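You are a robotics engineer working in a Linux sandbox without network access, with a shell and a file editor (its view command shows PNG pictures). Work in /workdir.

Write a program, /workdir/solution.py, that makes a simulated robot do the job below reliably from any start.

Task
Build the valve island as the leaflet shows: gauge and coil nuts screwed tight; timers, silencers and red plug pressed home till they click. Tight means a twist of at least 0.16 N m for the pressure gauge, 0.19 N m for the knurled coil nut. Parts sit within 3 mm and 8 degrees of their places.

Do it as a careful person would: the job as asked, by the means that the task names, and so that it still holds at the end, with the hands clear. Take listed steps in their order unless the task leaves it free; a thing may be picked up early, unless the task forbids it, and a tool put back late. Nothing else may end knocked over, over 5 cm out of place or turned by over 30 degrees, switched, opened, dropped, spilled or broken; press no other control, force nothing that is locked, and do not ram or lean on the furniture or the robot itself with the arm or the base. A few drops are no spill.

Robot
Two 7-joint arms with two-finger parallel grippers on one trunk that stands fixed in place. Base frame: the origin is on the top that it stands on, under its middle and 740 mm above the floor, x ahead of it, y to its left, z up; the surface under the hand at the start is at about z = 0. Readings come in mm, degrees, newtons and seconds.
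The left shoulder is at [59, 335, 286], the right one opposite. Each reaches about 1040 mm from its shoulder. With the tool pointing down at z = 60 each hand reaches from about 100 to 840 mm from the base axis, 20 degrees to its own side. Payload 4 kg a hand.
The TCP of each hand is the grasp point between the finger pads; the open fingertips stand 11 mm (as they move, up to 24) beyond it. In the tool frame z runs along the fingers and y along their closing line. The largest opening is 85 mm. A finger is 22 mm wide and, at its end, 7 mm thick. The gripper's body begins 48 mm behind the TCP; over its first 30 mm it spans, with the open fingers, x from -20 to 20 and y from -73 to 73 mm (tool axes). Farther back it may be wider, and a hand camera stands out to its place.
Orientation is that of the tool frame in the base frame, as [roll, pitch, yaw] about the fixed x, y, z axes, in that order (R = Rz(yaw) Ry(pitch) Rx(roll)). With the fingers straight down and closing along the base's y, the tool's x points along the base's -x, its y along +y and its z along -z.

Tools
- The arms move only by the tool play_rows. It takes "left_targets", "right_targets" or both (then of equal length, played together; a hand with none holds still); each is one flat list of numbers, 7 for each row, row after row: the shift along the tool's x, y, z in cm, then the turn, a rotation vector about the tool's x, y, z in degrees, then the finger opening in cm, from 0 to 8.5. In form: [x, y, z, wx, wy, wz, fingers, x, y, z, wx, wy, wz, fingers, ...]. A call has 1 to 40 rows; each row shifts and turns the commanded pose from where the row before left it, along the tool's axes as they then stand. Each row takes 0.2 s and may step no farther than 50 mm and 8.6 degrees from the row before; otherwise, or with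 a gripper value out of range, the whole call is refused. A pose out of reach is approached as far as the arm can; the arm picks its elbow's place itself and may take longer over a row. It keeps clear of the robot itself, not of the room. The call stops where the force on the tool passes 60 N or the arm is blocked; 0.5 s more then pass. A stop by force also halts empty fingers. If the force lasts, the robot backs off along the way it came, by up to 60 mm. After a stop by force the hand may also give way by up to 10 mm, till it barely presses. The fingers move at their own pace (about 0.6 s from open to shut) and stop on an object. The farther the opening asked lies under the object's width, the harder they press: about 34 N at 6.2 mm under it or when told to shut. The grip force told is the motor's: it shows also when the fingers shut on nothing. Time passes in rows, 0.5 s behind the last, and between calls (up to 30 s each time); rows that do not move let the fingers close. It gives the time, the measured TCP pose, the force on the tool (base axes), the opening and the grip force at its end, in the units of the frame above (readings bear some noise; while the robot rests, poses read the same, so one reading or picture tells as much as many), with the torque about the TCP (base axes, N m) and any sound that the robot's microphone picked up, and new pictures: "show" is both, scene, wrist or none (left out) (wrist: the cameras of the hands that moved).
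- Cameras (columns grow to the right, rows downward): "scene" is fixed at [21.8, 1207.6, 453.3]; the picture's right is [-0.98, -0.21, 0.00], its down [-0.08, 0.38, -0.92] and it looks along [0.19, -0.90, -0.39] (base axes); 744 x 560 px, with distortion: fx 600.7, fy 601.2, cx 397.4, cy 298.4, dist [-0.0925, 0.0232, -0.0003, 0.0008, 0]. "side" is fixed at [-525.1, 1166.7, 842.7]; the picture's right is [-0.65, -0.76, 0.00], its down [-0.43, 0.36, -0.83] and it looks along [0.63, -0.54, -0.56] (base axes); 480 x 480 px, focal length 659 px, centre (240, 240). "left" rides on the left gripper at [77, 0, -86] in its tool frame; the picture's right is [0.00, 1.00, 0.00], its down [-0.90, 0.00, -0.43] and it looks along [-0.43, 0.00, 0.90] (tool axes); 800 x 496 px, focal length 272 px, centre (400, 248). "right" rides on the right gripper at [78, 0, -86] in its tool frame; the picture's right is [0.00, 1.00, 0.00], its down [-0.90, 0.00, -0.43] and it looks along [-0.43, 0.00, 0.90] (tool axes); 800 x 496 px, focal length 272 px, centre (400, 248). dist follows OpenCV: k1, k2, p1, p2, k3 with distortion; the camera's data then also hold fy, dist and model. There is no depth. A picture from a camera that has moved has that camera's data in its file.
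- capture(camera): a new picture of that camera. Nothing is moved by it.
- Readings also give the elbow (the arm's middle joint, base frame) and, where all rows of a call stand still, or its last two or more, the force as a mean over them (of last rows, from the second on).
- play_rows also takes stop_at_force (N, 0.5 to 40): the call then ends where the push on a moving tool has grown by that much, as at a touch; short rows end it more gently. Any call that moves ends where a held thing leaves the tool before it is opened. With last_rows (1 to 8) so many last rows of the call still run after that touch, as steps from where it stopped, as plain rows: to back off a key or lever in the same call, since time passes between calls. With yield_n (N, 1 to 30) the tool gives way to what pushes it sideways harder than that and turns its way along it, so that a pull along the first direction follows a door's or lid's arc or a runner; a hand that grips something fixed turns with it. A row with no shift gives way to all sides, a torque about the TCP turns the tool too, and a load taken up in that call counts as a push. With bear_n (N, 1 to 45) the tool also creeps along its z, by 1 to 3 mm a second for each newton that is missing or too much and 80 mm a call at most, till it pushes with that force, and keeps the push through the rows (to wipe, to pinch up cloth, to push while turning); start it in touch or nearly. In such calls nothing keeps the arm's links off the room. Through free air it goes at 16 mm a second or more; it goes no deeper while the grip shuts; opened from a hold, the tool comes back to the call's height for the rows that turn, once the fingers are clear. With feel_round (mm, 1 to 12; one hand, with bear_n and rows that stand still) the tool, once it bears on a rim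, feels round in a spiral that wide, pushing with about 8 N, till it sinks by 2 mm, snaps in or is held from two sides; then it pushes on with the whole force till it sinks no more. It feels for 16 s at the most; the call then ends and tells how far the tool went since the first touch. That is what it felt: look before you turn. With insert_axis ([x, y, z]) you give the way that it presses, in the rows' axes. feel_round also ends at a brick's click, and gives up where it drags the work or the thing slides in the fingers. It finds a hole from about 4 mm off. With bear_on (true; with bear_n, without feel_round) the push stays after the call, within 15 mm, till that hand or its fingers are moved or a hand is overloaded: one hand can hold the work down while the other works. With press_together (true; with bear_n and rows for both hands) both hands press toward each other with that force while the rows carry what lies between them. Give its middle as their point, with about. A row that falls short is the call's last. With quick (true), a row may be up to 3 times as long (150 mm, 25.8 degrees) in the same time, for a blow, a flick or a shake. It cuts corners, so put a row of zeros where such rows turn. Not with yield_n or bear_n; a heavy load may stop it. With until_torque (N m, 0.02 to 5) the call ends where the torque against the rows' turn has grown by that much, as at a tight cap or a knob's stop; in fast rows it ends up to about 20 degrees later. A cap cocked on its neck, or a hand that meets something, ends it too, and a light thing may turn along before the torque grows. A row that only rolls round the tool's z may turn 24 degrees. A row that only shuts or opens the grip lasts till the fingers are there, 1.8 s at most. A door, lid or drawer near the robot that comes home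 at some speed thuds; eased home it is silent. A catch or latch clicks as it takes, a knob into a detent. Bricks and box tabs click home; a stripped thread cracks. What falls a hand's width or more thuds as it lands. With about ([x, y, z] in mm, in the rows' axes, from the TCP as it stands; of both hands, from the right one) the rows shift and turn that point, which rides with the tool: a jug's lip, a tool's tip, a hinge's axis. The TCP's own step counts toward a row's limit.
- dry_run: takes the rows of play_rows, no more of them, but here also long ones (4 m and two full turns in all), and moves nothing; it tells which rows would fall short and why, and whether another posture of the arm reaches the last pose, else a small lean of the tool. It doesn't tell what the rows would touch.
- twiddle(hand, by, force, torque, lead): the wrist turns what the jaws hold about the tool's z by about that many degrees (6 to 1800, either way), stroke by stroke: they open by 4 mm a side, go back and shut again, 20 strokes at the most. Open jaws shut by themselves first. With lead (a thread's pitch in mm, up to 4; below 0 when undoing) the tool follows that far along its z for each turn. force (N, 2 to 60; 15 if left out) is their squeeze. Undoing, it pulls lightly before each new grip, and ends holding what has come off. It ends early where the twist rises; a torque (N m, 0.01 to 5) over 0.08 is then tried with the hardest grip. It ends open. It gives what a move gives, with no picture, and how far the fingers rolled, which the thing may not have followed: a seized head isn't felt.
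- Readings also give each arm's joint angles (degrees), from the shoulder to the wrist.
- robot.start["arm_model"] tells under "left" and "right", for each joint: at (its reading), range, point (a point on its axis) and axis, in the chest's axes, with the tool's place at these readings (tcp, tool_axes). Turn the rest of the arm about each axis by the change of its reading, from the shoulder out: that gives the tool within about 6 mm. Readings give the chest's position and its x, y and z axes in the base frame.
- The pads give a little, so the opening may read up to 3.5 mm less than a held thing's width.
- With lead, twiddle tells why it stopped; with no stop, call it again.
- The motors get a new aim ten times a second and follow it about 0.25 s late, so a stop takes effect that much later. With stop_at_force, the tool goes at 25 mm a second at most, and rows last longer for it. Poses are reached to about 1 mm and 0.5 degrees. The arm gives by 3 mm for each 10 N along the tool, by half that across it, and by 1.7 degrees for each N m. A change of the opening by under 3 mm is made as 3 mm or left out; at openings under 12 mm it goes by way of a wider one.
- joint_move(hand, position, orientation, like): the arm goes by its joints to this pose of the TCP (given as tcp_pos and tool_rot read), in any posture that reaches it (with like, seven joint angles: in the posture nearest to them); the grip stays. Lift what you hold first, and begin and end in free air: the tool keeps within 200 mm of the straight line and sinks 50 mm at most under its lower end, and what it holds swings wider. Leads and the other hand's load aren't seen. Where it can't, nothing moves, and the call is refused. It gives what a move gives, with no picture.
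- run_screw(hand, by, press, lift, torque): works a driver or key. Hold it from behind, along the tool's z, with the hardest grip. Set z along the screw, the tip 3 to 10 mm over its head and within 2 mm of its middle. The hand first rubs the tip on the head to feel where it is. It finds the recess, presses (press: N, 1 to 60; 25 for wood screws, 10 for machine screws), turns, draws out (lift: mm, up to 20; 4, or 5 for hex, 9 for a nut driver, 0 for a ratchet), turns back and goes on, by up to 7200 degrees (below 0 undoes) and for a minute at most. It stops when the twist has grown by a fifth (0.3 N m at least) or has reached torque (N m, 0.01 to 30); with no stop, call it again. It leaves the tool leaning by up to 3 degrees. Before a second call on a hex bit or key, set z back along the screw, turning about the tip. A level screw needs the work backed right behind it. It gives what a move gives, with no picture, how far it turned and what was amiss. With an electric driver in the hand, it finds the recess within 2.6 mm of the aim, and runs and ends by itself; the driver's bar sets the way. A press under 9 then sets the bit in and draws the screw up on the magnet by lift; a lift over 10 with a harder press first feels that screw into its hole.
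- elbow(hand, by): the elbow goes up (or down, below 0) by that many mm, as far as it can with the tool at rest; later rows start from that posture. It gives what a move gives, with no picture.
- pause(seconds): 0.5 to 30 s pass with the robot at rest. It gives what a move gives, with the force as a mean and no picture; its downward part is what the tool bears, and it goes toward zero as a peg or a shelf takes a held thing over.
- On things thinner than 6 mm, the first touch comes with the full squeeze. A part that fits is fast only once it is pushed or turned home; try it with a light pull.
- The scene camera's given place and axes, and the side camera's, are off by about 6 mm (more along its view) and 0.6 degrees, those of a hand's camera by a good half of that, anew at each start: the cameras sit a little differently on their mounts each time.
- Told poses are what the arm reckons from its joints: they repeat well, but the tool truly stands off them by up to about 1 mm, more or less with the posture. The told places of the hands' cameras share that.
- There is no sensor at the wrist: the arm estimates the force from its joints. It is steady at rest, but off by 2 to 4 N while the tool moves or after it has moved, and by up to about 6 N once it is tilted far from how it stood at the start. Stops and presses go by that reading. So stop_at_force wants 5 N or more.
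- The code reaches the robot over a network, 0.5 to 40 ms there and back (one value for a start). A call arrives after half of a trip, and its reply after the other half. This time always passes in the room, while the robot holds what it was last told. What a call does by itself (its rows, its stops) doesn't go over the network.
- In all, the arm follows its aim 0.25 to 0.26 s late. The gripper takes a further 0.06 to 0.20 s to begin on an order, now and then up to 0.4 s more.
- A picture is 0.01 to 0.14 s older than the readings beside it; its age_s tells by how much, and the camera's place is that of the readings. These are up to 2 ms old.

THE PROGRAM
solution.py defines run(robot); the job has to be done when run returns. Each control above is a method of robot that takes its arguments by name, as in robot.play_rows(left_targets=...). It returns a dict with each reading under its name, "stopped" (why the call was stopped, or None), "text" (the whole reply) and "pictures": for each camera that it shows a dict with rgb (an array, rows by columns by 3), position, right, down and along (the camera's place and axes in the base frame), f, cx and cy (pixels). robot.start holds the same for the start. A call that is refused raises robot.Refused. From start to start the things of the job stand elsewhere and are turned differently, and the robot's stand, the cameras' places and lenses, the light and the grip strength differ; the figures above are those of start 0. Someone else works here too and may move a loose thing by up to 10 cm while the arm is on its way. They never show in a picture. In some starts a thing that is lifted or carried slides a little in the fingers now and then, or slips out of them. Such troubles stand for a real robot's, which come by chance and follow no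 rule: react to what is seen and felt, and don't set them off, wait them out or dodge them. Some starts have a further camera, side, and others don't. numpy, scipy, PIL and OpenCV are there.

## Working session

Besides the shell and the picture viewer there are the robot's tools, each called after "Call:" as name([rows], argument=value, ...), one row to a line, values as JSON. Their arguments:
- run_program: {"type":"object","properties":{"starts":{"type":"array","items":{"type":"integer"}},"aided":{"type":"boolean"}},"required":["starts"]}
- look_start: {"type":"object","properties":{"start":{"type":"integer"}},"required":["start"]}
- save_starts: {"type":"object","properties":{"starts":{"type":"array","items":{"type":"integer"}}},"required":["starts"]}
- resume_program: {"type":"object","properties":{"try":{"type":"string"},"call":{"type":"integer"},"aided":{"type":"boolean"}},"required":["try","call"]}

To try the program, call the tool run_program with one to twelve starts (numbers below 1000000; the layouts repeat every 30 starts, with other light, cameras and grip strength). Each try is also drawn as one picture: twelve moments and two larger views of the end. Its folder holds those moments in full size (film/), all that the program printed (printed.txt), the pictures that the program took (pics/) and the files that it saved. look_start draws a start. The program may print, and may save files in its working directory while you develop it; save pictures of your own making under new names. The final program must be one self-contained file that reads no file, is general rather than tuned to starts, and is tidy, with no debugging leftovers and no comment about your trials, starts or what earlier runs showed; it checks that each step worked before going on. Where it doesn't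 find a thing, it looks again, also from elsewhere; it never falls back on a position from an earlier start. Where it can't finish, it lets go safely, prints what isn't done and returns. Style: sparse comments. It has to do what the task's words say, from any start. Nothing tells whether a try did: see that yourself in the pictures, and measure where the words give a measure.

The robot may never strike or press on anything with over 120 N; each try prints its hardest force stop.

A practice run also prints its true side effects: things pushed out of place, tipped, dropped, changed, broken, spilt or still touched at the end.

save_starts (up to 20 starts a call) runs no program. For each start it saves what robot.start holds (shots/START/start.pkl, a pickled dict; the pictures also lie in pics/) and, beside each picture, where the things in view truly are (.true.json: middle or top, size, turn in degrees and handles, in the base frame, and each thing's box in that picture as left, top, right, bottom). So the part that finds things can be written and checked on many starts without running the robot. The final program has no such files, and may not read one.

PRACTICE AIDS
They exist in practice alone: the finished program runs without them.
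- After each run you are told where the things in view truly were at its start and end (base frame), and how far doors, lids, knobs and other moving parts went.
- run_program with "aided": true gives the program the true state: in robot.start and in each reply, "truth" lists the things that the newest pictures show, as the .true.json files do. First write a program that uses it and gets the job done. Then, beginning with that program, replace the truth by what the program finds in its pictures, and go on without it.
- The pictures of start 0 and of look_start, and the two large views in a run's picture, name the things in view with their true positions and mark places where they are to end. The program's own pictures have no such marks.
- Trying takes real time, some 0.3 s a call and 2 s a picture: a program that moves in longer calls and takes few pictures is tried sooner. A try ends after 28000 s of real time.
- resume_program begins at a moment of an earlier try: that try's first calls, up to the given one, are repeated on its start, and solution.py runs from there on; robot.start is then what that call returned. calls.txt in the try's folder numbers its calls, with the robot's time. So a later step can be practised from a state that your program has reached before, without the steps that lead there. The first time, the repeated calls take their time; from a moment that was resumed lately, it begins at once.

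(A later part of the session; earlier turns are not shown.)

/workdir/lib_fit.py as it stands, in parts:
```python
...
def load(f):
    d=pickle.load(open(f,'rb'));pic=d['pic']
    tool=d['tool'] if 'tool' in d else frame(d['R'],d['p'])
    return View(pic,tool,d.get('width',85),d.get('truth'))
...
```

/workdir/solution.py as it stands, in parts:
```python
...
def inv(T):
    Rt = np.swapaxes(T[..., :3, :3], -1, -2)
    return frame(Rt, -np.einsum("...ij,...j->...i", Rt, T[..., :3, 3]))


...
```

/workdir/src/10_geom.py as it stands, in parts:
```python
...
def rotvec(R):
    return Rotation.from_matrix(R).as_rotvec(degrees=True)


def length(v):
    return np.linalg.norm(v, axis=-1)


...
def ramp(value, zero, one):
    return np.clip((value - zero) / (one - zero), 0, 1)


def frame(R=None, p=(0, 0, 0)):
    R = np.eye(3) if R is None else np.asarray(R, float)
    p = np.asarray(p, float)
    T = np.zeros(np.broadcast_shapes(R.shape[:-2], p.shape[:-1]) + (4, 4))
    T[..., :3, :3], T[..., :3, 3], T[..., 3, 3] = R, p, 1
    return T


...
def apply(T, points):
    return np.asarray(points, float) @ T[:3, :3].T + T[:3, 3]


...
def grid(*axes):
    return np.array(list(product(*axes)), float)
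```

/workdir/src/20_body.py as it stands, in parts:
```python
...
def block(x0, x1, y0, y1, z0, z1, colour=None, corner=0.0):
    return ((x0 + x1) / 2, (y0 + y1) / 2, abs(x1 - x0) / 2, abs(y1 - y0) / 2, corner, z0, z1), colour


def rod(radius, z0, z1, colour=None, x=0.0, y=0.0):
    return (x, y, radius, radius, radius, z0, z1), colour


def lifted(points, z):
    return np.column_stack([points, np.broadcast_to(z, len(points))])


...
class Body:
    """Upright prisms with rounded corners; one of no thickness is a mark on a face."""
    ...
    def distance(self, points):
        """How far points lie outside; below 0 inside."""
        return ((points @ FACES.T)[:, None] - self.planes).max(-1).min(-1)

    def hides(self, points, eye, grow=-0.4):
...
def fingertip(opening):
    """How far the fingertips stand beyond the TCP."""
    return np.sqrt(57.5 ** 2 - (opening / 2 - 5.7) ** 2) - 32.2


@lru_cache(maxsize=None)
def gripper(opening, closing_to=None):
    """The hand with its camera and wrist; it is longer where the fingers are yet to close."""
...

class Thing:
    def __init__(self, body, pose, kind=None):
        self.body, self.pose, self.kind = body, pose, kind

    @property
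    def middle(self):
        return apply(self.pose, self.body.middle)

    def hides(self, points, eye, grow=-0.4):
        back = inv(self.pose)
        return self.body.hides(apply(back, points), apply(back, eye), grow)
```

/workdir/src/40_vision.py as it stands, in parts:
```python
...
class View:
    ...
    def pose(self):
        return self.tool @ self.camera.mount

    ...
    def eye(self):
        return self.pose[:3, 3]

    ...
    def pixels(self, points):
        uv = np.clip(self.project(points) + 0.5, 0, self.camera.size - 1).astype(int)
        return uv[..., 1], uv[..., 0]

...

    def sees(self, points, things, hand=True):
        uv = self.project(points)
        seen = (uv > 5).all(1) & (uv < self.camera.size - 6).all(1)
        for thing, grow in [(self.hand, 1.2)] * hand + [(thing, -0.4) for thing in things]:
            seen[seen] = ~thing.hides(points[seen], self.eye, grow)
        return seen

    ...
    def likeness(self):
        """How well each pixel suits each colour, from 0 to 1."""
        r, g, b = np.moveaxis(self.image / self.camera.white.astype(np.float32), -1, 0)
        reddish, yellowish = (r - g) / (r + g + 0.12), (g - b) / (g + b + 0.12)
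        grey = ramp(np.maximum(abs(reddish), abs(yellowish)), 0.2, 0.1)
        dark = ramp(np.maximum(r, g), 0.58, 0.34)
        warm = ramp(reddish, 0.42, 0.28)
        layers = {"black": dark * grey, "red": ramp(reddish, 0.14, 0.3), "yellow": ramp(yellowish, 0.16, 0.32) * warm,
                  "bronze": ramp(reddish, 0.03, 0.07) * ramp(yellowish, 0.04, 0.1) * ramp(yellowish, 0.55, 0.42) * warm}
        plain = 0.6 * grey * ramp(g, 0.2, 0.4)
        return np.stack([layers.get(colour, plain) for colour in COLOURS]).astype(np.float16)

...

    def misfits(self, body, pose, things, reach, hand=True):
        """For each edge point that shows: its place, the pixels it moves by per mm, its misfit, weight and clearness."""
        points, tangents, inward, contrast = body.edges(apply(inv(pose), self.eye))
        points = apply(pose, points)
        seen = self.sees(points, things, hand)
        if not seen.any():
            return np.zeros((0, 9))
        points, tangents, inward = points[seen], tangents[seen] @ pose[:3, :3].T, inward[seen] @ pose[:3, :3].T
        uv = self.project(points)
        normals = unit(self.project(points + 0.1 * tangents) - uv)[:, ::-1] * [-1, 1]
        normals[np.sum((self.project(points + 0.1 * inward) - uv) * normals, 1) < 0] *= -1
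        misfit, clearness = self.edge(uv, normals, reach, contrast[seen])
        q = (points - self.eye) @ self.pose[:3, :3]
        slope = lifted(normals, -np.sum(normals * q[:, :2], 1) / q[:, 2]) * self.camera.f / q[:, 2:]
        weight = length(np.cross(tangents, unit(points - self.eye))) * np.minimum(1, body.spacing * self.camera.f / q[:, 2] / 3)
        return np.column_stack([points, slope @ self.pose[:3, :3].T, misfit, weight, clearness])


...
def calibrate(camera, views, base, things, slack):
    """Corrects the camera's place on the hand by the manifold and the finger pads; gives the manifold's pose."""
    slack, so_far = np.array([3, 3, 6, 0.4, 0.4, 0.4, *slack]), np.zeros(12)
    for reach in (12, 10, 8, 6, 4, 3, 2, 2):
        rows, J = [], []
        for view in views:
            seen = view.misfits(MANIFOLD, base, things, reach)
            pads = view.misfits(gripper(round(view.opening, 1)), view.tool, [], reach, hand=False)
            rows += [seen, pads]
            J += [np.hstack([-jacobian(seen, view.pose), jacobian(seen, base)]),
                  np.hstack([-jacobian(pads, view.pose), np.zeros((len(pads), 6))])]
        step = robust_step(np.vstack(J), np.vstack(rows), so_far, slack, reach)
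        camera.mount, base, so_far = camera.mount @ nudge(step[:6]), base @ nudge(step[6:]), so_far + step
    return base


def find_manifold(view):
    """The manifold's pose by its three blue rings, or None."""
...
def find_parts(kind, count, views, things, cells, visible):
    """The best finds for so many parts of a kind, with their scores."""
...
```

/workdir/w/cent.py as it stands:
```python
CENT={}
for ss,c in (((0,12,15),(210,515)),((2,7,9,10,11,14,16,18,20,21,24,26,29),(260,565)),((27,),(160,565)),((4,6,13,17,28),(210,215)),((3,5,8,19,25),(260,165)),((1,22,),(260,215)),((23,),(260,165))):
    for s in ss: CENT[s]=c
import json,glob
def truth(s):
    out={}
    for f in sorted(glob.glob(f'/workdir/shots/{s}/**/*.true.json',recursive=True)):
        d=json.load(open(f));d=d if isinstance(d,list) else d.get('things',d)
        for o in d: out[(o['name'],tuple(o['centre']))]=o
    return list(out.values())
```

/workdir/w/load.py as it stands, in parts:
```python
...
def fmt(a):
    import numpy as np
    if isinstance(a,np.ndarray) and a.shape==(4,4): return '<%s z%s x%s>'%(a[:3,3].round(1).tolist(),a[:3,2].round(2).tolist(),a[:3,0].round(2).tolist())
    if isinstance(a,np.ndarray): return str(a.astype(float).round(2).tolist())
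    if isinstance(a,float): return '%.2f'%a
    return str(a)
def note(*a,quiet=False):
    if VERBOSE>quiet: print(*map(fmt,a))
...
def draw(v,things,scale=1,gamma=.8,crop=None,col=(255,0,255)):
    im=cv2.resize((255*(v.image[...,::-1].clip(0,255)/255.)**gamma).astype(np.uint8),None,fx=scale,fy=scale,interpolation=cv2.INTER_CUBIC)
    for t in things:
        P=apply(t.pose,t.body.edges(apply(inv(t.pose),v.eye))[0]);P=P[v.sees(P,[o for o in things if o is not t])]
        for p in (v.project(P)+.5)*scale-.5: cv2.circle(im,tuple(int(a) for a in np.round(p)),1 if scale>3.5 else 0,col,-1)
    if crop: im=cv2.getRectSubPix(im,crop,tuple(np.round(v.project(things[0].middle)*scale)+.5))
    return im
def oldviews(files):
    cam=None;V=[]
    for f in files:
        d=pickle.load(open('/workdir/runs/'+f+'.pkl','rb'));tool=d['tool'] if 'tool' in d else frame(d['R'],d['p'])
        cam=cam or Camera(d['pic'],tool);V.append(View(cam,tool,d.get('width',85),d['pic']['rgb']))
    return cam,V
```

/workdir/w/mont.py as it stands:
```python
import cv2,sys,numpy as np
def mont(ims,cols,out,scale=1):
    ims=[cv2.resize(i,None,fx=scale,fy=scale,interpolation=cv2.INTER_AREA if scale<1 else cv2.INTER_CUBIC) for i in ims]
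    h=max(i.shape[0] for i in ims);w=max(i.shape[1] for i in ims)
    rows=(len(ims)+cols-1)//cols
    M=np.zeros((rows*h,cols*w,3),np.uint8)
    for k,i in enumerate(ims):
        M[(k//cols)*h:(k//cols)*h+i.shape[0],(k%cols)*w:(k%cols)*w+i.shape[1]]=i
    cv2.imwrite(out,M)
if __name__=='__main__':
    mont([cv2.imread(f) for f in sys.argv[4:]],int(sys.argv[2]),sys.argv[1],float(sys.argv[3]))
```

```bash
cd /workdir
cat > w/t_det.py <<'E'
exec(open('/workdir/w/load.py').read())
NAME={'pressure gauge':GAUGE,'black solenoid coil':COIL,'knurled coil nut':NUT,'yellow cycle timer':TIMER,'bronze silencer':SILENCER,'red blanking plug':PLUG}
ims=[]
for st in [int(a) for a in sys.argv[2:]]:
    VERBOSE=0
    cam,V=oldviews([f'006_start{st}/v{i}' for i in range(8)])
    B=[find_manifold(v) for v in V];print(st,[None if b is None else (b[:2,3]-CENT[st]).round(0).tolist() for b in B])
    base=[b for b in B if b is not None][0];m0=cam.mount;t=time.time()
    fixed=[Thing(TRUNK,frame())]
    base=calibrate(cam,V[5:8],base,fixed,(10,10,.6,.05,.05,2))
    D=inv(m0)@cam.mount;print(' base',base[:3,3]-[*CENT[st],0],np.degrees(base[1,0]).round(2),'mount',D[:3,3],rotvec(D[:3,:3]),time.time()-t)
    things=fixed+[Thing(MANIFOLD,base),Thing(RACK,base)]
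    cells=apply(base,lifted(grid(np.arange(*BENCH[0],3),np.arange(*BENCH[1],3)),0))
    v=V[0];seen=v.sees(cells[::17],things);cam.white=np.median(v.image[v.pixels(cells[::17][seen])],0);print(' white',cam.white)
    for th in things[1:]:
        inside=th.body.distance(apply(inv(base),cells)+5*Z)<0;cells[inside,2]=th.body.bulk[0,6]
    shape=len(np.arange(*BENCH[0],3)),-1
    use=[V[i] for i in (0,2,3,4,5,6,7)];t=time.time()
    vis=[v.sees(cells+10*Z,things).reshape(shape) for v in use];print(' vis',time.time()-t)
    VERBOSE=int(sys.argv[1]);T=truth(st);parts=[]
    for k in ORDER:
        t=time.time();F=find_parts(k,len(k.seats),use,things,cells.reshape(*shape,3),vis)
        for p,s in F:
            things.append(p);parts.append(p)
            o=min([o for o in T if NAME.get(o['name']) is k],key=lambda o:length(p.middle-o['centre']))
            print('  ',k.name,'%.2f'%s,p.middle-o['centre'],'z',p.pose[:3,2],'yaw',round(np.degrees(np.arctan2(p.pose[1,0],p.pose[0,0]))),o['yaw'],o['tilt'])
            for i,v in enumerate(use):
                near=(length(cells-p.middle*[1,1,0])<150).reshape(shape);vis[i][near]&=~p.hides(cells.reshape(*shape,3)[near]+10*Z,v.eye,2)
        print('  ',k.name,len(F),'of',len(k.seats),'%.1fs'%(time.time()-t))
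    L=V[0].likeness.astype(float)
    ims+=[draw(V[0],parts),(255*np.dstack([L[0],L[3]*.9+L[4]*.5,L[5]+L[4]]).clip(0,1)).astype(np.uint8)]
mont([i[:400,100:] for i in ims],2,'/workdir/w/a.png')
E
python3 w/t_det.py 0 2 12
```

```text
2 [[-5.0, -1.0], [-6.0, -3.0], None, [-2.0, -1.0], None, [-3.0, 3.0], [-3.0, -3.0], [3.0, -2.0]]
 base [0.1  0.14 0.54] 0.4 mount [-0.27 -1.17 -2.63] [0.39 0.02 0.23] 0.1740572452545166
 white [167.82 161.42 149.5 ]
 vis 0.4002866744995117
   pressure gauge 0.34 [-0.28 -0.59 -0.04] z [ 0.01 -0.01  1.  ] yaw 0 119.0 0
   pressure gauge 1 of 1 2.3s
   coil 0.45 [1.89 0.41 0.1 ] z [0. 0. 1.] yaw 94 3.0 0
   coil 0.43 [-0.25  1.01  0.46] z [-0.    0.01  1.  ] yaw -137 132.0 0
   coil 0.33 [1.3  0.33 0.66] z [-0.  0.  1.] yaw 73 -18.0 0
   coil 3 of 3 7.9s
   coil nut 0.45 [ 0.37 -0.21  0.5 ] z [-0. -0.  1.] yaw 0 -122.0 0
   coil nut 1 of 3 2.3s
   timer 0.54 [ 1.09 -0.21  0.26] z [0.   0.01 1.  ] yaw 50 -40.0 0
   timer 0.54 [-0.23  1.24  0.55] z [-0.    0.01  1.  ] yaw 85 175.0 0
   timer 0.49 [-0.77 -0.53  0.72] z [ 0.01 -0.    1.  ] yaw 109 18.0 0
   timer 3 of 3 3.9s
   silencer 0.49 [1.04 1.54 0.15] z [0.83 0.56 0.01] yaw -148 33.0 90
   silencer 0.38 [-1.83  0.14  0.75] z [-0.98  0.19 -0.01] yaw 171 168.0 90
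   silencer 2 of 2 1.4s
   red plug 0.39 [-0.67  1.07  0.35] z [ 0.5  -0.86 -0.  ] yaw -60 121.0 90
   red plug 1 of 1 0.3s
12 [[6.0, 1.0], [6.0, 2.0], None, [1.0, 4.0], None, [4.0, -0.0], None, [-4.0, 1.0]]
 base [ 0.23  0.37 -0.18] 0.07 mount [ 2.54 -1.11 12.88] [ 0.26 -0.13 -0.32] 0.16276144981384277
 white [174.06 204.96 209.51]
 vis 0.2834622859954834
   pressure gauge 0.38 [-0.8   0.54 -1.66] z [-0.01  0.   -1.  ] yaw 180 89.0 180
   pressure gauge 1 of 1 2.0s
   coil 0.58 [-0.21  0.86 -0.64] z [-0.    0.01  1.  ] yaw 16 -75.0 0
   coil 0.53 [ 0.49 -0.21 -0.37] z [0. 0. 1.] yaw -59 -149.0 0
   coil 0.50 [-0.12 -0.41 -0.67] z [-0.    0.01  1.  ] yaw 16 -74.0 0
   coil 3 of 3 5.8s
   coil nut 0.48 [ 0.85  0.43 -0.52] z [-0.01 -0.    1.  ] yaw 0 -101.0 0
   coil nut 0.44 [ 0.82  0.45 -0.46] z [ 0. -0.  1.] yaw 0 144.0 0
   coil nut 2 of 3 2.1s
   timer 0.54 [ 0.19  0.34 -0.24] z [-0.01  0.01  1.  ] yaw 16 -74.0 0
   timer 0.53 [-0.14  0.7  -0.49] z [-0.  0.  1.] yaw 121 31.0 0
   timer 0.47 [ 0.05 -0.03 -0.57] z [0. 0. 1.] yaw -9 -99.0 0
   timer 3 of 3 3.8s
   silencer 0.51 [ 0.38  2.36 -0.72] z [ 0.19  0.98 -0.01] yaw 83 79.0 90
   silencer 0.50 [-0.33  0.73 -0.73] z [-0.76  0.65  0.  ] yaw -44 140.0 90
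   silencer 2 of 2 1.5s
   red plug 0.43 [-0.15  0.66 -0.6 ] z [ 0.3   0.95 -0.  ] yaw 70 -108.0 90
   red plug 1 of 1 0.4s
```

View /workdir/w/a.png

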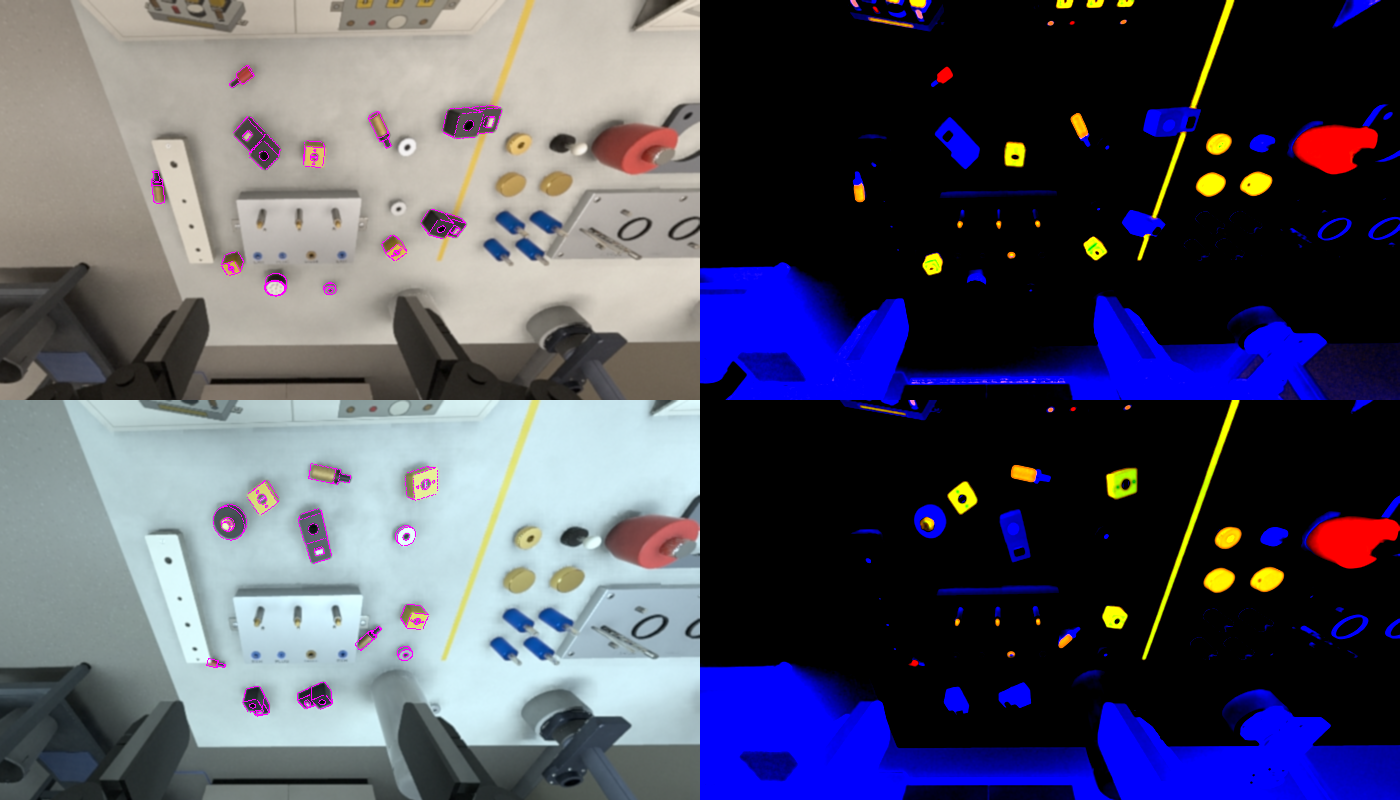

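```bash
cd /workdir && cat > w/t_cal.py <<'E'
exec(open('/workdir/w/load.py').read())
MS=pickle.load(open('/workdir/w/mounts.pkl','rb'))
ims=[]
for st in (2,12,21,27):
  for idx in ((5,6,7),(2,3,4,5,6,7)):
    cam,V=oldviews([f'006_start{st}/v{i}' for i in range(8)])
    base=find_manifold(V[0]);m0=cam.mount
    if base is None: print('none');base=frame(p=[*CENT[st],0])
    fixed=[Thing(TRUNK,frame())]
    base=calibrate(cam,[V[i] for i in idx],base,fixed,(10,10,.6,.05,.05,2))
    D=inv(MS[st])@cam.mount;print(st,' base',base[:3,3]-[*CENT[st],0],np.degrees(base[1,0]).round(2),'vs old',D[:3,3],rotvec(D[:3,:3]))
    out=[]
    for v in V[5:]:
        b,s=fit(MANIFOLD,base,[v],fixed,(2,2,2,.05,.05,.5));out.append((b[:3,3]-[*CENT[st],0]).round(1).tolist()+[round(float(np.degrees(b[1,0])),2),round(float(s),2)])
    print('      ',out, [round(float(fit(gripper(85.),v.tool,[v],[],[.01]*6)[1]),2) for v in V[:0]])
  if st in(2,12): ims+=[draw(v,[Thing(MANIFOLD,base)],2,crop=(700,500)) for v in V[5:7]]
mont(ims,2,'/workdir/w/a.png')
E
python3 w/t_cal.py
```

```text
2  base [0.1  0.14 0.54] 0.4 vs old [-0.62 -0.53  0.24] [-0.1   0.24 -0.32]
       [[0.1, 0.2, 0.7, 0.42, 0.69], [0.1, 0.0, 0.4, 0.36, 0.59], [0.1, 0.2, 0.5, 0.42, 0.61]] []
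2  base [0.14 0.1  0.06] -0.01 vs old [ 0.21 -0.51  0.8 ] [-0.02 -0.04 -0.01]
       [[0.2, 0.1, 0.1, 0.02, 0.69], [0.1, -0.2, -0.2, -0.05, 0.59], [0.1, 0.2, -0.0, 0.02, 0.61]] []
12  base [ 0.23  0.37 -0.18] 0.07 vs old [ 0.09  0.49 -0.17] [ 0.1  -0.04  0.03]
       [[0.2, 0.4, -0.1, 0.09, 0.68], [0.3, 0.4, -0.2, 0.07, 0.61], [0.2, 0.4, -0.2, 0.03, 0.58]] []
12  base [ 0.22  0.37 -0.42] 0.1 vs old [-0.05 -0.01 -0.07] [-0.01  0.01  0.01]
       [[0.2, 0.4, -0.3, 0.13, 0.67], [0.2, 0.4, -0.4, 0.12, 0.61], [0.2, 0.4, -0.4, 0.07, 0.58]] []
21  base [ 0.43 -0.38  0.13] 0.02 vs old [-0.07 -1.    0.35] [-0.19  0.02 -0.03]
       [[0.4, -0.3, 0.3, 0.04, 0.55], [0.5, -0.5, 0.1, 0.05, 0.55], [0.4, -0.4, 0.1, -0.04, 0.59]] []
21  base [ 0.42 -0.34  0.38] -0.03 vs old [ 0.01 -0.39  0.42] [-0.03 -0.   -0.  ]
       [[0.5, -0.3, 0.3, -0.01, 0.54], [0.5, -0.5, 0.2, 0.01, 0.55], [0.4, -0.3, 0.1, -0.07, 0.59]] []
27  base [ 3.33 -2.41  0.  ] -0.35 vs old [ 0.32  1.75 -1.28] [ 0.6  -0.09  0.29]
       [[3.3, -2.4, 0.0, -0.35, 0.0], [3.3, -2.4, 0.0, -0.35, 0.0], [3.3, -2.4, 0.0, -0.35, 0.0]] []
27  base [ 3.3  -2.12 -0.55] -0.08 vs old [0.85 0.19 3.05] [0.43 0.27 0.24]
       [[0.9, -1.9, -4.5, 0.08, 0.41], [2.2, -1.5, -4.3, -0.0, 0.67], [3.5, -1.6, 0.7, -0.06, 0.14]] []
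```

View /workdir/w/a.png

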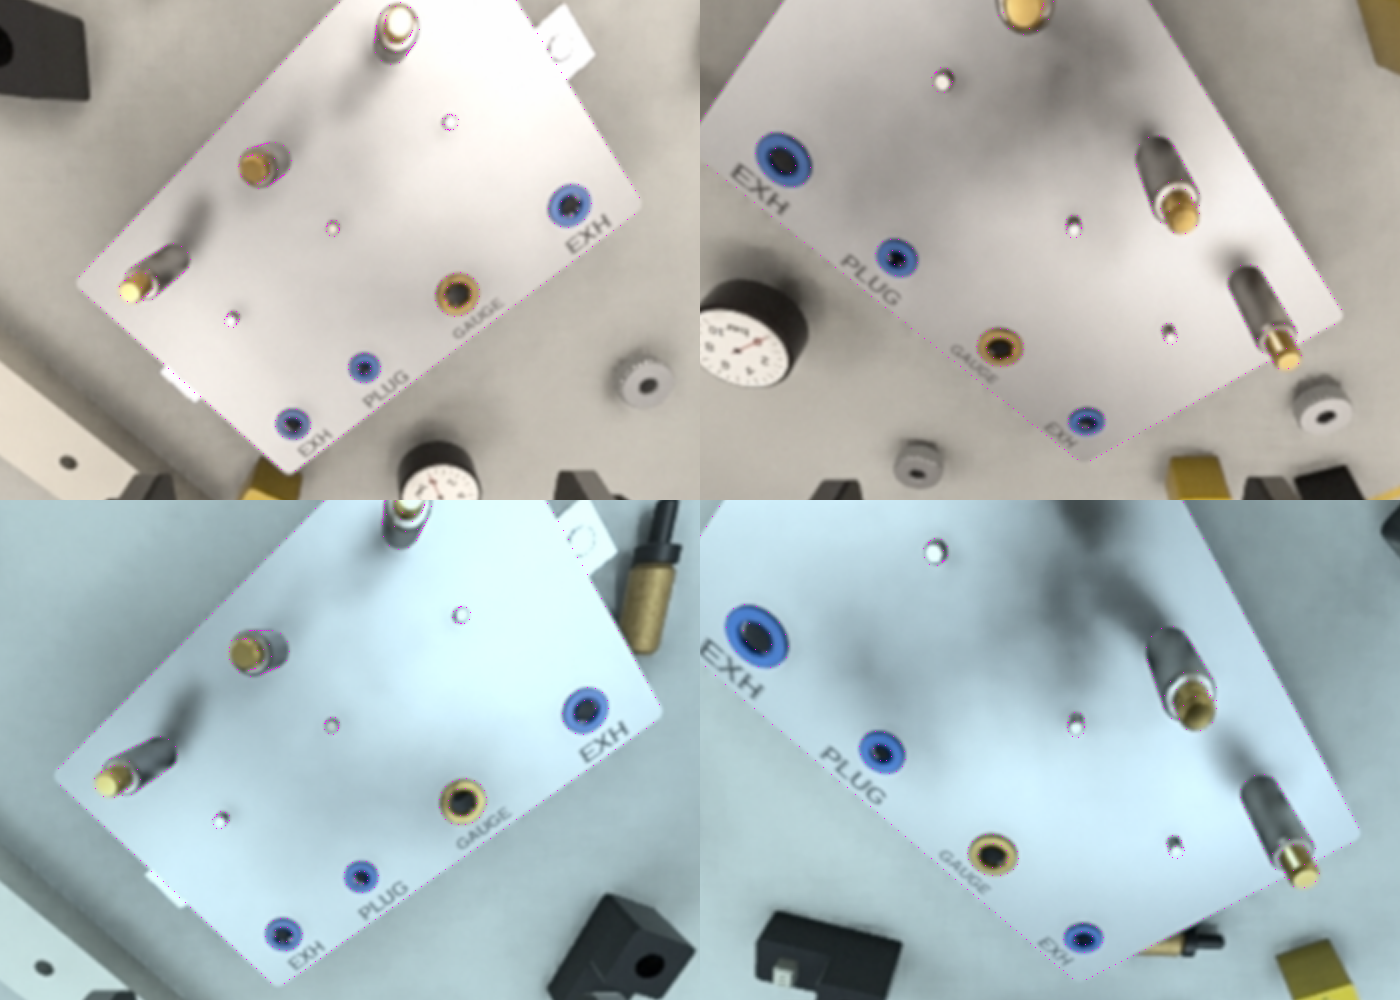

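```bash
cd /workdir && cat > w/t_cal2.py <<'E'
exec(open('/workdir/w/load.py').read())
MS=pickle.load(open('/workdir/w/mounts.pkl','rb'))
st=27
cam,V=oldviews([f'006_start{st}/v{i}' for i in range(8)])
base=find_manifold(V[0]);print(fmt(base),fmt(inv(cam.mount)@MS[st]))
cam.mount=MS[st];base=frame(p=[*CENT[st],0])
for v in V[2:]: print(fmt(v.tool),fit(MANIFOLD,base,[v],[],(2,2,2,.05,.05,.5))[1],fit(MANIFOLD,base,[v],[Thing(TRUNK,frame())],(2,2,2,.05,.05,.5))[1])
mont([draw(v,[Thing(MANIFOLD,base)]) for v in V[2:]],2,'/workdir/w/a.png',.8)
E
python3 w/t_cal2.py
```

```text
<[163.2, 562.5, -0.0] z[0.0, 0.0, 1.0] x[1.0, -0.01, 0.0]> <[-1.5, -1.0, -3.5] z[-0.0, 0.01, 1.0] x[1.0, -0.01, 0.0]>
<[349.2, 723.0, 274.1] z[-0.17, -0.05, -0.98] x[0.94, 0.29, -0.17]> 0.6639429753201604 0.6639429753201604
<[84.6, 706.2, 277.8] z[0.0, 0.0, -1.0] x[0.69, 0.72, 0.0]> 0.7424003783331643 0.7424003783331643
<[95.6, 402.5, 285.0] z[-0.0, 0.0, -1.0] x[-0.21, 0.98, 0.0]> 0.6466836747014412 0.6466836747014412
<[124.7, 574.8, 159.2] z[-0.0, 0.0, -1.0] x[0.92, -0.39, -0.0]> 0.7396729526495445 0.7396729526495445
<[151.4, 550.5, 137.1] z[-0.1, -0.24, -0.97] x[0.37, 0.89, -0.26]> 0.6983352023703985 0.6983352023703985
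<[187.2, 549.1, 159.4] z[0.0, -0.0, -1.0] x[-0.92, 0.38, -0.01]> 0.650652430134384 0.650652430134384
```

View /workdir/w/a.png

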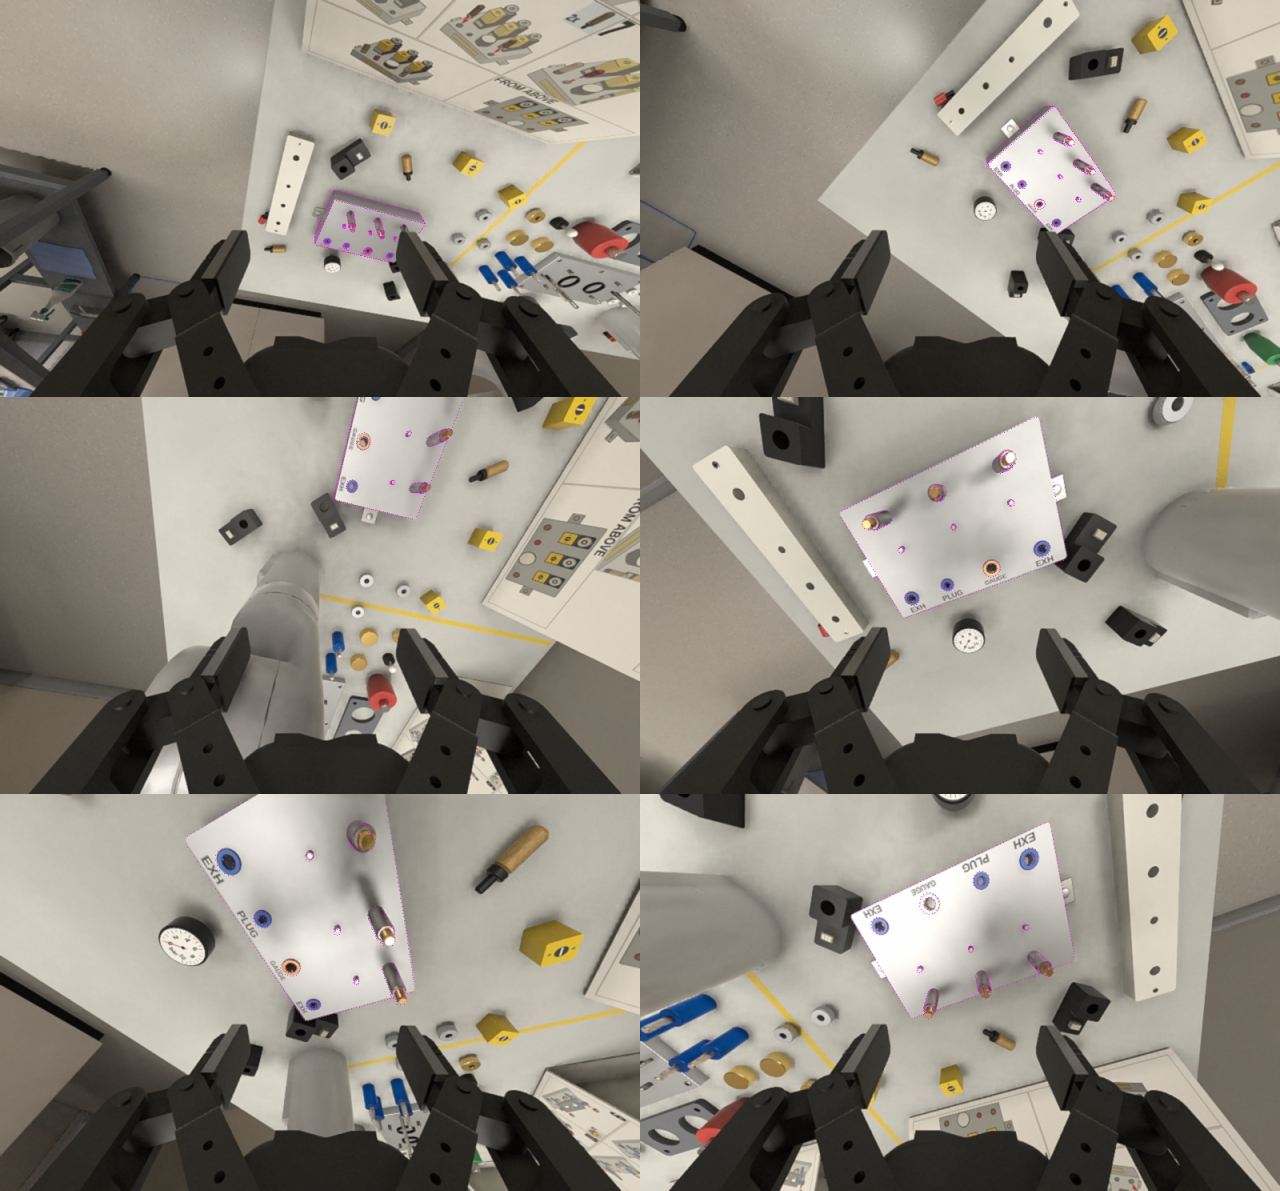

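```bash
cd /workdir && python3 - <<'E'
import re
s=open('src/20_body.py').read()
a=s.index('@lru_cache(maxsize=None)');b=s.index('class Thing')
s=s[:a]+'''def fingers(opening, t):
    h, pieces = opening / 2 + 0.4, [block(-24, 24, -38, 38, -100, -56)]
    for s in (-1, 1):
        pieces += [block(-11, 11, s * h, s * (h + 6.5), t - 37.5, t, "black"),
                   block(-8, 8, s * (h + 6), s * (h + 12), t - 40, t - 7),
                   block(-14, 14, s * (h + 1), s * (h + 15), t - 52, t - 35),
                   block(-14, 14, s * (h + 10), s * (h + 32), t - 62, t - 44),
                   block(-19.5, 19.5, s * (h / 2 + 5), s * (h + 14), t - 66, t - 42),
                   block(-19.5, 19.5, s * 7, s * (h / 2 + 48), -95, t - 62)]
    return pieces


@lru_cache(maxsize=None)
def gripper(opening):
    """What the hand's camera sees of the hand."""
    return Body(*fingers(opening, fingertip(opening)))


@lru_cache(maxsize=None)
def hand(opening, width):
    """The room that hand, camera and wrist take while the fingers go from an opening to a width."""
    return Body(*fingers(opening, fingertip(width)), rod(39, -150, -94), rod(48, -360, -135), block(-58, -35, -22, 22, -118, -78),
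                block(0, 76, -48, 48, -175, -135), block(35, 70, -9, 9, -126, -96), block(62, 102, -17, 17, -117, -77))


'''+s[b:]
open('src/20_body.py','w').write(s)
s=open('src/40_vision.py').read()
s=s.replace('''        dark = ramp(np.maximum(r, g), 0.58, 0.34)
''','''        window = np.ones((int(45 * self.camera.f / self.eye[2]) | 1,) * 2, np.uint8)
        dark = np.maximum(ramp(g, 0.5, 0.3), ramp(g / (cv2.morphologyEx(g, cv2.MORPH_CLOSE, window) + 0.01), 0.75, 0.5))
''').replace("def sees(self, points, things, hand=True):","def sees(self, points, things, past_hand=True):").replace("[(self.hand, 1.2)] * hand","[(self.hand, 1.2)] * past_hand").replace("reach, hand=True)","reach, past_hand=True)").replace("things, hand)","things, past_hand)").replace("hand=False","past_hand=False")
open('src/40_vision.py','w').write(s)
E
sed -i 's/base=calibrate(cam,V\[5:8\]/base=calibrate(cam,V[2:8]/' w/t_det.py; python3 w/t_cal.py | tail -4; python3 w/t_det.py 2 21 27 | grep -v judged | cut -c1-150
```

```text
27  base [ 0.45  0.24 -0.18] 0.6 vs old [-1.22  1.48 -0.81] [ 0.22  0.42 -0.39]
       [[0.4, 0.3, -0.3, 0.63, 0.75], [0.5, 0.3, -0.2, 0.63, 0.7], [0.4, 0.1, 0.0, 0.53, 0.65]] []
27  base [ 0.54  0.21 -0.32] 0.13 vs old [-0.2   0.61 -0.93] [ 0.03  0.04 -0.  ]
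       [[0.4, 0.3, -0.3, 0.12, 0.74], [0.7, 0.2, -0.3, 0.09, 0.7], [0.4, 0.0, -0.1, 0.03, 0.65]] []
21 [[2.0, 2.0], [2.0, 2.0], None, [-1.0, 2.0], None, [2.0, 1.0], [0.0, 1.0], [-1.0, -1.0]]
 base [ 0.42 -0.34  0.38] -0.02 mount [ 1.22 -0.72  2.41] [-0.03  0.19 -0.32] 0.34029507637023926
 white [169.4  163.78 153.51]
 vis 0.29873085021972656
  places pressure gauge [0.5, 0.46, 0.43, 0.21, 0.19]
  found pressure gauge [413.27, 640.61, 20.2] <[399.6, 649.9, 28.0] z[0.75, -0.51, -0.43] x[0.32, -0.29, 0.9]> 0.10 4
  found pressure gauge [65.41, 687.38, 17.37] <[83.5, 689.0, 15.2] z[-0.99, -0.09, 0.12] x[0.12, 0.0, 0.99]> 0.10 4
  found pressure gauge [343.96, 526.61, 19.68] <[326.6, 523.0, 24.0] z[0.95, 0.2, -0.23] x[0.23, 0.05, 0.97]> 0.06 4
  found pressure gauge [447.0, 562.42, 18.95] <[446.9, 562.3, 0.7] z[0.01, 0.0, 1.0] x[1.0, 0.0, -0.01]> 0.33 4
   pressure gauge 0.33 [ 0.   -0.58 -0.05] z [0.01 0.   1.  ] yaw 0 -110.0 0
   pressure gauge 1 of 1 2.0s
  places coil [0.89, 0.85, 0.73, 0.53, 0.43, 0.39, 0.36, 0.34]
  found coil [424.37, 647.97, 18.16] <[416.4, 634.2, 0.1] z[0.0, -0.0, 1.0] x[-0.5, -0.87, -0.0]> 0.55 4
  found coil [52.14, 676.22, 17.54] <[51.4, 692.1, -0.6] z[0.01, 0.01, 1.0] x[-0.04, 1.0, -0.01]> 0.52 4
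  found coil [357.19, 536.0, 18.06] <[347.2, 523.5, 0.0] z[-0.0, 0.0, 1.0] x[-0.63, -0.78, -0.0]> 0.51 4
  found coil [296.1, 415.62, 22.08] <[281.6, 432.5, 12.9] z[0.25, -0.37, 0.9] x[-0.63, 0.64, 0.44]> 0.01 4
  found coil [-92.79, 308.89, 18.15] <[-96.7, 324.4, 36.1] z[-0.0, -0.0, -1.0] x[-0.24, 0.97, -0.0]> 0.11 1
  found coil [275.23, 665.5, 15.43] <[280.6, 642.0, 15.4] z[0.48, 0.88, -0.0] x[0.88, -0.48, -0.0]> 0.04 4
   coil 0.55 [ 0.37 -0.03  0.16] z [ 0. -0.  1.] yaw -120 151.0 0
   coil 0.52 [ 0.14 -0.78 -0.46] z [0.01 0.01 1.  ] yaw 92 2.0 0
   coil 0.51 [ 0.19 -0.    0.06] z [-0.  0.  1.] yaw -129 141.0 0
   coil 3 of 3 5.6s
  places coil nut [0.96, 0.95, 0.92, 0.67, 0.65, 0.64, 0.64, 0.63]
  found coil nut [200.42, 418.1, 7.03] <[200.4, 418.1, 0.0] z[-0.0, -0.0, 1.0] x[1.0, -0.0, 0.0]> 0.64 4
  found coil nut [281.81, 416.92, 7.19] <[281.8, 416.9, 0.2] z[0.0, -0.0, 1.0] x[1.0, 0.0, -0.0]> 0.61 4
  found coil nut [221.03, 302.22, 7.37] <[221.0, 302.2, 0.4] z[-0.0, -0.0, 1.0] x[1.0, 0.0, 0.0]> 0.49 4
  found coil nut [260.6, 672.73, 7.37] <[260.6, 672.7, 0.4] z[-0.0, -0.0, 1.0] x[1.0, -0.0, 0.0]> 0.17 4
  found coil nut [405.9, 739.86, 12.54] <[399.7, 736.6, 12.5] z[0.88, 0.47, -0.0] x[0.0, 0.0, 1.0]> 0.15 4
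  found coil nut [314.21, 394.6, 12.86] <[317.3, 400.6, 11.2] z[-0.44, -0.86, 0.24] x[0.1, 0.22, 0.97]> 0.13 4
   coil nut 0.64 [0.42 0.1  0.03] z [-0. -0.  1.] yaw 0 -64.0 0
   coil nut 0.61 [-0.19 -0.08  0.19] z [ 0. -0.  1.] yaw 0 -179.0 0
   coil nut 0.49 [0.03 0.22 0.37] z [-0. -0.  1.] yaw 0 -91.0 0
   coil nut 3 of 3 1.7s
  places timer [0.73, 0.64, 0.6, 0.24, 0.19, 0.17, 0.16, 0.16]
  found timer [97.41, 523.1, 15.01] <[97.3, 523.1, -0.1] z[0.01, -0.0, 1.0] x[0.22, 0.98, -0.0]> 0.61 4
  found timer [434.22, 449.25, 15.39] <[434.4, 449.2, 0.2] z[-0.01, 0.01, 1.0] x[-0.71, 0.7, -0.01]> 0.56 4
  found timer [426.83, 311.77, 15.41] <[426.9, 311.7, 0.3] z[-0.01, 0.01, 1.0] x[-0.99, 0.13, -0.01]> 0.56 4
  found timer [395.55, 259.0, 14.08] <[399.5, 273.6, 14.1] z[-0.26, -0.96, -0.0] x[-0.96, 0.26, 0.0]> 0.00 4
  found timer [257.7, 303.65, 15.59] <[257.7, 303.7, 0.4] z[0.0, -0.0, 1.0] x[1.0, -0.0, -0.0]> 0.00 4
  found timer [495.43, 304.34, 15.84] <[495.4, 304.3, 0.7] z[-0.0, -0.0, 1.0] x[0.34, 0.94, 0.0]> 0.00 4
   timer 0.61 [0.41 0.1  0.01] z [ 0.01 -0.    1.  ] yaw 77 167.0 0
   timer 0.56 [ 0.83 -0.23  0.41] z [-0.01  0.01  1.  ] yaw 172 83.0 0
   timer 0.56 [ 0.22 -0.75  0.39] z [-0.01  0.01  1.  ] yaw 135 46.0 0
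   timer 3 of 3 3.1s
  places silencer [0.91, 0.88, 0.52, 0.49, 0.44, 0.39, 0.36, 0.34]
  found silencer [326.84, 404.93, 8.35] <[302.0, 405.9, 8.3] z[1.0, -0.04, 0.0] x[-0.0, 0.0, 1.0]> 0.47 4
  found silencer [243.77, 811.27, 7.94] <[220.6, 820.3, 8.0] z[0.93, -0.36, -0.0] x[0.0, -0.0, 1.0]> 0.51 4
  found silencer [238.96, 307.54, 8.06] <[214.1, 306.4, 8.1] z[1.0, 0.05, -0.0] x[0.0, 0.0, 1.0]> 0.04 4
  found silencer [214.02, 536.9, 39.7] <[200.7, 515.9, 39.7] z[0.54, 0.84, 0.0] x[-0.0, -0.0, 1.0]> 0.00 4
  found silencer [210.53, 308.0, 3.76] <[231.6, 316.4, 14.0] z[-0.85, -0.34, -0.41] x[-0.39, -0.13, 0.91]> 0.04 4
   silencer 0.51 [ 0.77 -0.73 -0.06] z [ 0.93 -0.36 -0.  ] yaw -21 -21.0 90
   silencer 0.47 [ 0.84 -0.07  0.35] z [ 1.   -0.04  0.  ] yaw 172 -3.0 90
   silencer 2 of 2 1.3s
  places red plug [0.92]
  found red plug [273.07, 677.51, 10.57] <[258.0, 673.8, 13.9] z[0.95, 0.23, -0.21] x[0.21, 0.05, 0.98]> 0.44 4
   red plug 0.44 [ 0.07 -0.49 -0.43] z [ 0.95  0.23 -0.21] yaw 13 13.0 105
   red plug 1 of 1 0.4s
27 [[3.0, -2.0], [3.0, -2.0], [2.0, -1.0], [2.0, -0.0], None, [-0.0, -2.0], [2.0, -2.0], [1.0, 2.0]]
 base [ 0.54  0.21 -0.32] 0.13 mount [-1.64 -0.39 -4.43] [-0.61 -0.02 -0.53] 0.32003331184387207
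 white [193.95 188.25 173.35]
 vis 0.2023017406463623
  places pressure gauge [0.5, 0.48, 0.48, 0.34]
  found pressure gauge [89.7, 459.95, 19.0] <[98.6, 475.7, 16.2] z[-0.49, -0.86, 0.15] x[0.07, 0.14, 0.99]> 0.10 4
  found pressure gauge [291.3, 669.66, 17.88] <[291.3, 669.6, 36.1] z[-0.0, 0.0, -1.0] x[-1.0, -0.0, 0.0]> 0.11 4
  found pressure gauge [-30.98, 407.55, 19.91] <[-43.6, 420.7, 20.0] z[0.69, -0.72, -0.01] x[0.0, -0.0, 1.0]> 0.24 4
  found pressure gauge [41.25, 600.02, 17.98] <[41.3, 600.0, -0.3] z[-0.01, -0.0, 1.0] x[1.0, 0.0, 0.01]> 0.47 4
   pressure gauge 0.47 [ 0.25  0.02 -1.02] z [-0.01 -0.    1.  ] yaw 0 -92.0 0
   pressure gauge 1 of 1 1.9s
  places coil [0.9, 0.87, 0.87, 0.63, 0.49, 0.42, 0.33, 0.29]
  found coil [-37.87, 396.48, 18.08] <[-26.4, 407.6, 0.0] z[0.01, -0.0, 1.0] x[0.72, 0.69, -0.0]> 0.67 4
  found coil [96.32, 445.12, 17.79] <[85.4, 456.7, -0.3] z[-0.0, 0.01, 1.0] x[-0.68, 0.73, -0.0]> 0.60 4
  found coil [299.23, 658.82, 17.6] <[286.4, 668.1, -0.5] z[-0.01, 0.0, 1.0] x[-0.81, 0.58, -0.01]> 0.53 4
  found coil [52.05, 602.93, 14.73] <[41.9, 581.1, 14.7] z[-0.29, 0.96, -0.0] x[-0.96, -0.29, -0.0]> 0.03 4
  found coil [300.12, 559.62, 30.55] <[310.0, 574.7, 14.6] z[-0.55, -0.84, -0.0] x[0.0, 0.0, -1.0]> 0.00 4
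  found coil [23.58, 744.13, 30.66] <[41.6, 743.7, 14.7] z[-1.0, 0.02, 0.0] x[-0.0, -0.0, -1.0]> 0.00 3
   coil 0.67 [ 1.13 -0.52  0.08] z [ 0.01 -0.    1.  ] yaw 44 -46.0 0
   coil 0.60 [ 0.32  0.12 -0.21] z [-0.    0.01  1.  ] yaw 133 43.0 0
   coil 0.53 [ 0.23  0.82 -0.4 ] z [-0.01  0.    1.  ] yaw 144 54.0 0
   coil 3 of 3 6.2s
  places coil nut [0.94, 0.94, 0.93, 0.69, 0.65, 0.63, 0.62, 0.62]
  found coil nut [192.35, 288.2, 6.77] <[192.4, 288.2, -0.2] z[-0.0, -0.0, 1.0] x[1.0, -0.0, 0.0]> 0.54 4
  found coil nut [260.55, 348.72, 6.66] <[260.5, 348.7, -0.3] z[0.0, 0.0, 1.0] x[1.0, -0.0, -0.0]> 0.63 4
  found coil nut [188.2, 353.72, 6.68] <[188.2, 353.7, -0.3] z[-0.0, -0.0, 1.0] x[1.0, 0.0, 0.0]> 0.52 4
  found coil nut [135.02, 777.92, 11.55] <[134.2, 771.0, 11.5] z[0.12, 0.99, 0.0] x[-0.0, -0.0, 1.0]> 0.14 4
  found coil nut [18.67, 756.43, 11.65] <[24.8, 753.0, 11.6] z[-0.87, 0.49, 0.0] x[0.0, -0.0, 1.0]> 0.15 3
  found coil nut [302.88, 758.45, 11.45] <[309.6, 760.4, 11.4] z[-0.96, -0.27, -0.0] x[-0.0, -0.0, 1.0]> 0.23 4
   coil nut 0.63 [ 0.55 -0.28 -0.34] z [0. 0. 1.] yaw 0 -52.0 0
   coil nut 0.54 [ 1.35  0.2  -0.23] z [-0. -0.  1.] yaw 0 148.0 0
   coil nut 0.52 [ 1.2  -0.28 -0.32] z [-0. -0.  1.] yaw 0 -109.0 0
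   coil nut 3 of 3 1.6s
  places timer [0.66, 0.64, 0.63, 0.27, 0.2, 0.19, 0.18, 0.18]
  found timer [351.12, 466.4, 14.41] <[351.2, 466.4, -0.7] z[-0.0, 0.0, 1.0] x[-0.01, 1.0, -0.0]> 0.67 4
  found timer [369.19, 636.16, 14.61] <[369.2, 636.2, -0.5] z[0.0, -0.0, 1.0] x[1.0, 0.09, -0.0]> 0.47 4
  found timer [319.81, 341.76, 14.76] <[319.8, 341.7, -0.4] z[-0.0, 0.0, 1.0] x[0.56, 0.83, 0.0]> 0.72 4
  found timer [296.81, 259.92, 13.3] <[300.5, 274.6, 13.3] z[-0.24, -0.97, -0.0] x[-0.97, 0.24, 0.0]> 0.00 4
  found timer [138.66, 306.67, 13.37] <[153.4, 303.4, 13.4] z[-0.98, 0.22, -0.0] x[0.0, -0.0, -1.0]> 0.00 4
  found timer [236.94, 308.41, 13.28] <[227.4, 296.7, 13.3] z[0.63, 0.77, -0.0] x[0.77, -0.63, 0.0]> 0.00 4
   timer 0.72 [ 0.81 -0.24 -0.24] z [-0.  0.  1.] yaw 56 -35.0 0
   timer 0.67 [ 1.12  0.4  -0.59] z [-0.  0.  1.] yaw 91 -180.0 0
   timer 0.47 [ 0.19  0.16 -0.39] z [ 0. -0.  1.] yaw 5 95.0 0
   timer 3 of 3 3.6s
  places silencer [0.92, 0.83, 0.58, 0.5, 0.47, 0.43, 0.43, 0.43]
  found silencer [309.92, 554.12, 6.63] <[289.8, 539.6, 6.8] z[0.81, 0.59, -0.01] x[0.0, 0.0, 1.0]> 0.58 4
  found silencer [27.35, 735.5, 7.28] <[18.8, 758.8, 7.3] z[0.34, -0.94, 0.0] x[-0.0, 0.0, 1.0]> 0.53 4
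  found silencer [110.31, 303.05, 7.69] <[85.5, 302.9, 7.7] z[1.0, 0.0, 0.0] x[-0.0, 0.0, 1.0]> 0.03 4
  found silencer [116.31, 540.46, 39.6] <[104.2, 518.7, 39.6] z[0.49, 0.87, 0.0] x[-0.0, -0.0, 1.0]> 0.00 4
  found silencer [202.37, 301.38, 7.47] <[178.2, 295.4, 7.5] z[0.97, 0.24, 0.0] x[-0.0, -0.0, 1.0]> 0.05 4
   silencer 0.58 [ 0.92  0.12 -1.37] z [ 0.81  0.59 -0.01] yaw 45 36.0 90
   silencer 0.53 [-0.65 -0.5  -0.72] z [ 0.34 -0.94  0.  ] yaw 109 -71.0 90
   silencer 2 of 2 1.3s
  places red plug [0.77]
  found red plug [115.85, 776.48, 6.19] <[131.2, 772.4, 6.2] z[-0.97, 0.25, -0.0] x[-0.0, 0.0, 1.0]> 0.47 4
   red plug 0.47 [-1.15  0.48 -0.81] z [-0.97  0.25 -0.  ] yaw 165 -15.0 90
   red plug 1 of 1 0.3s
```

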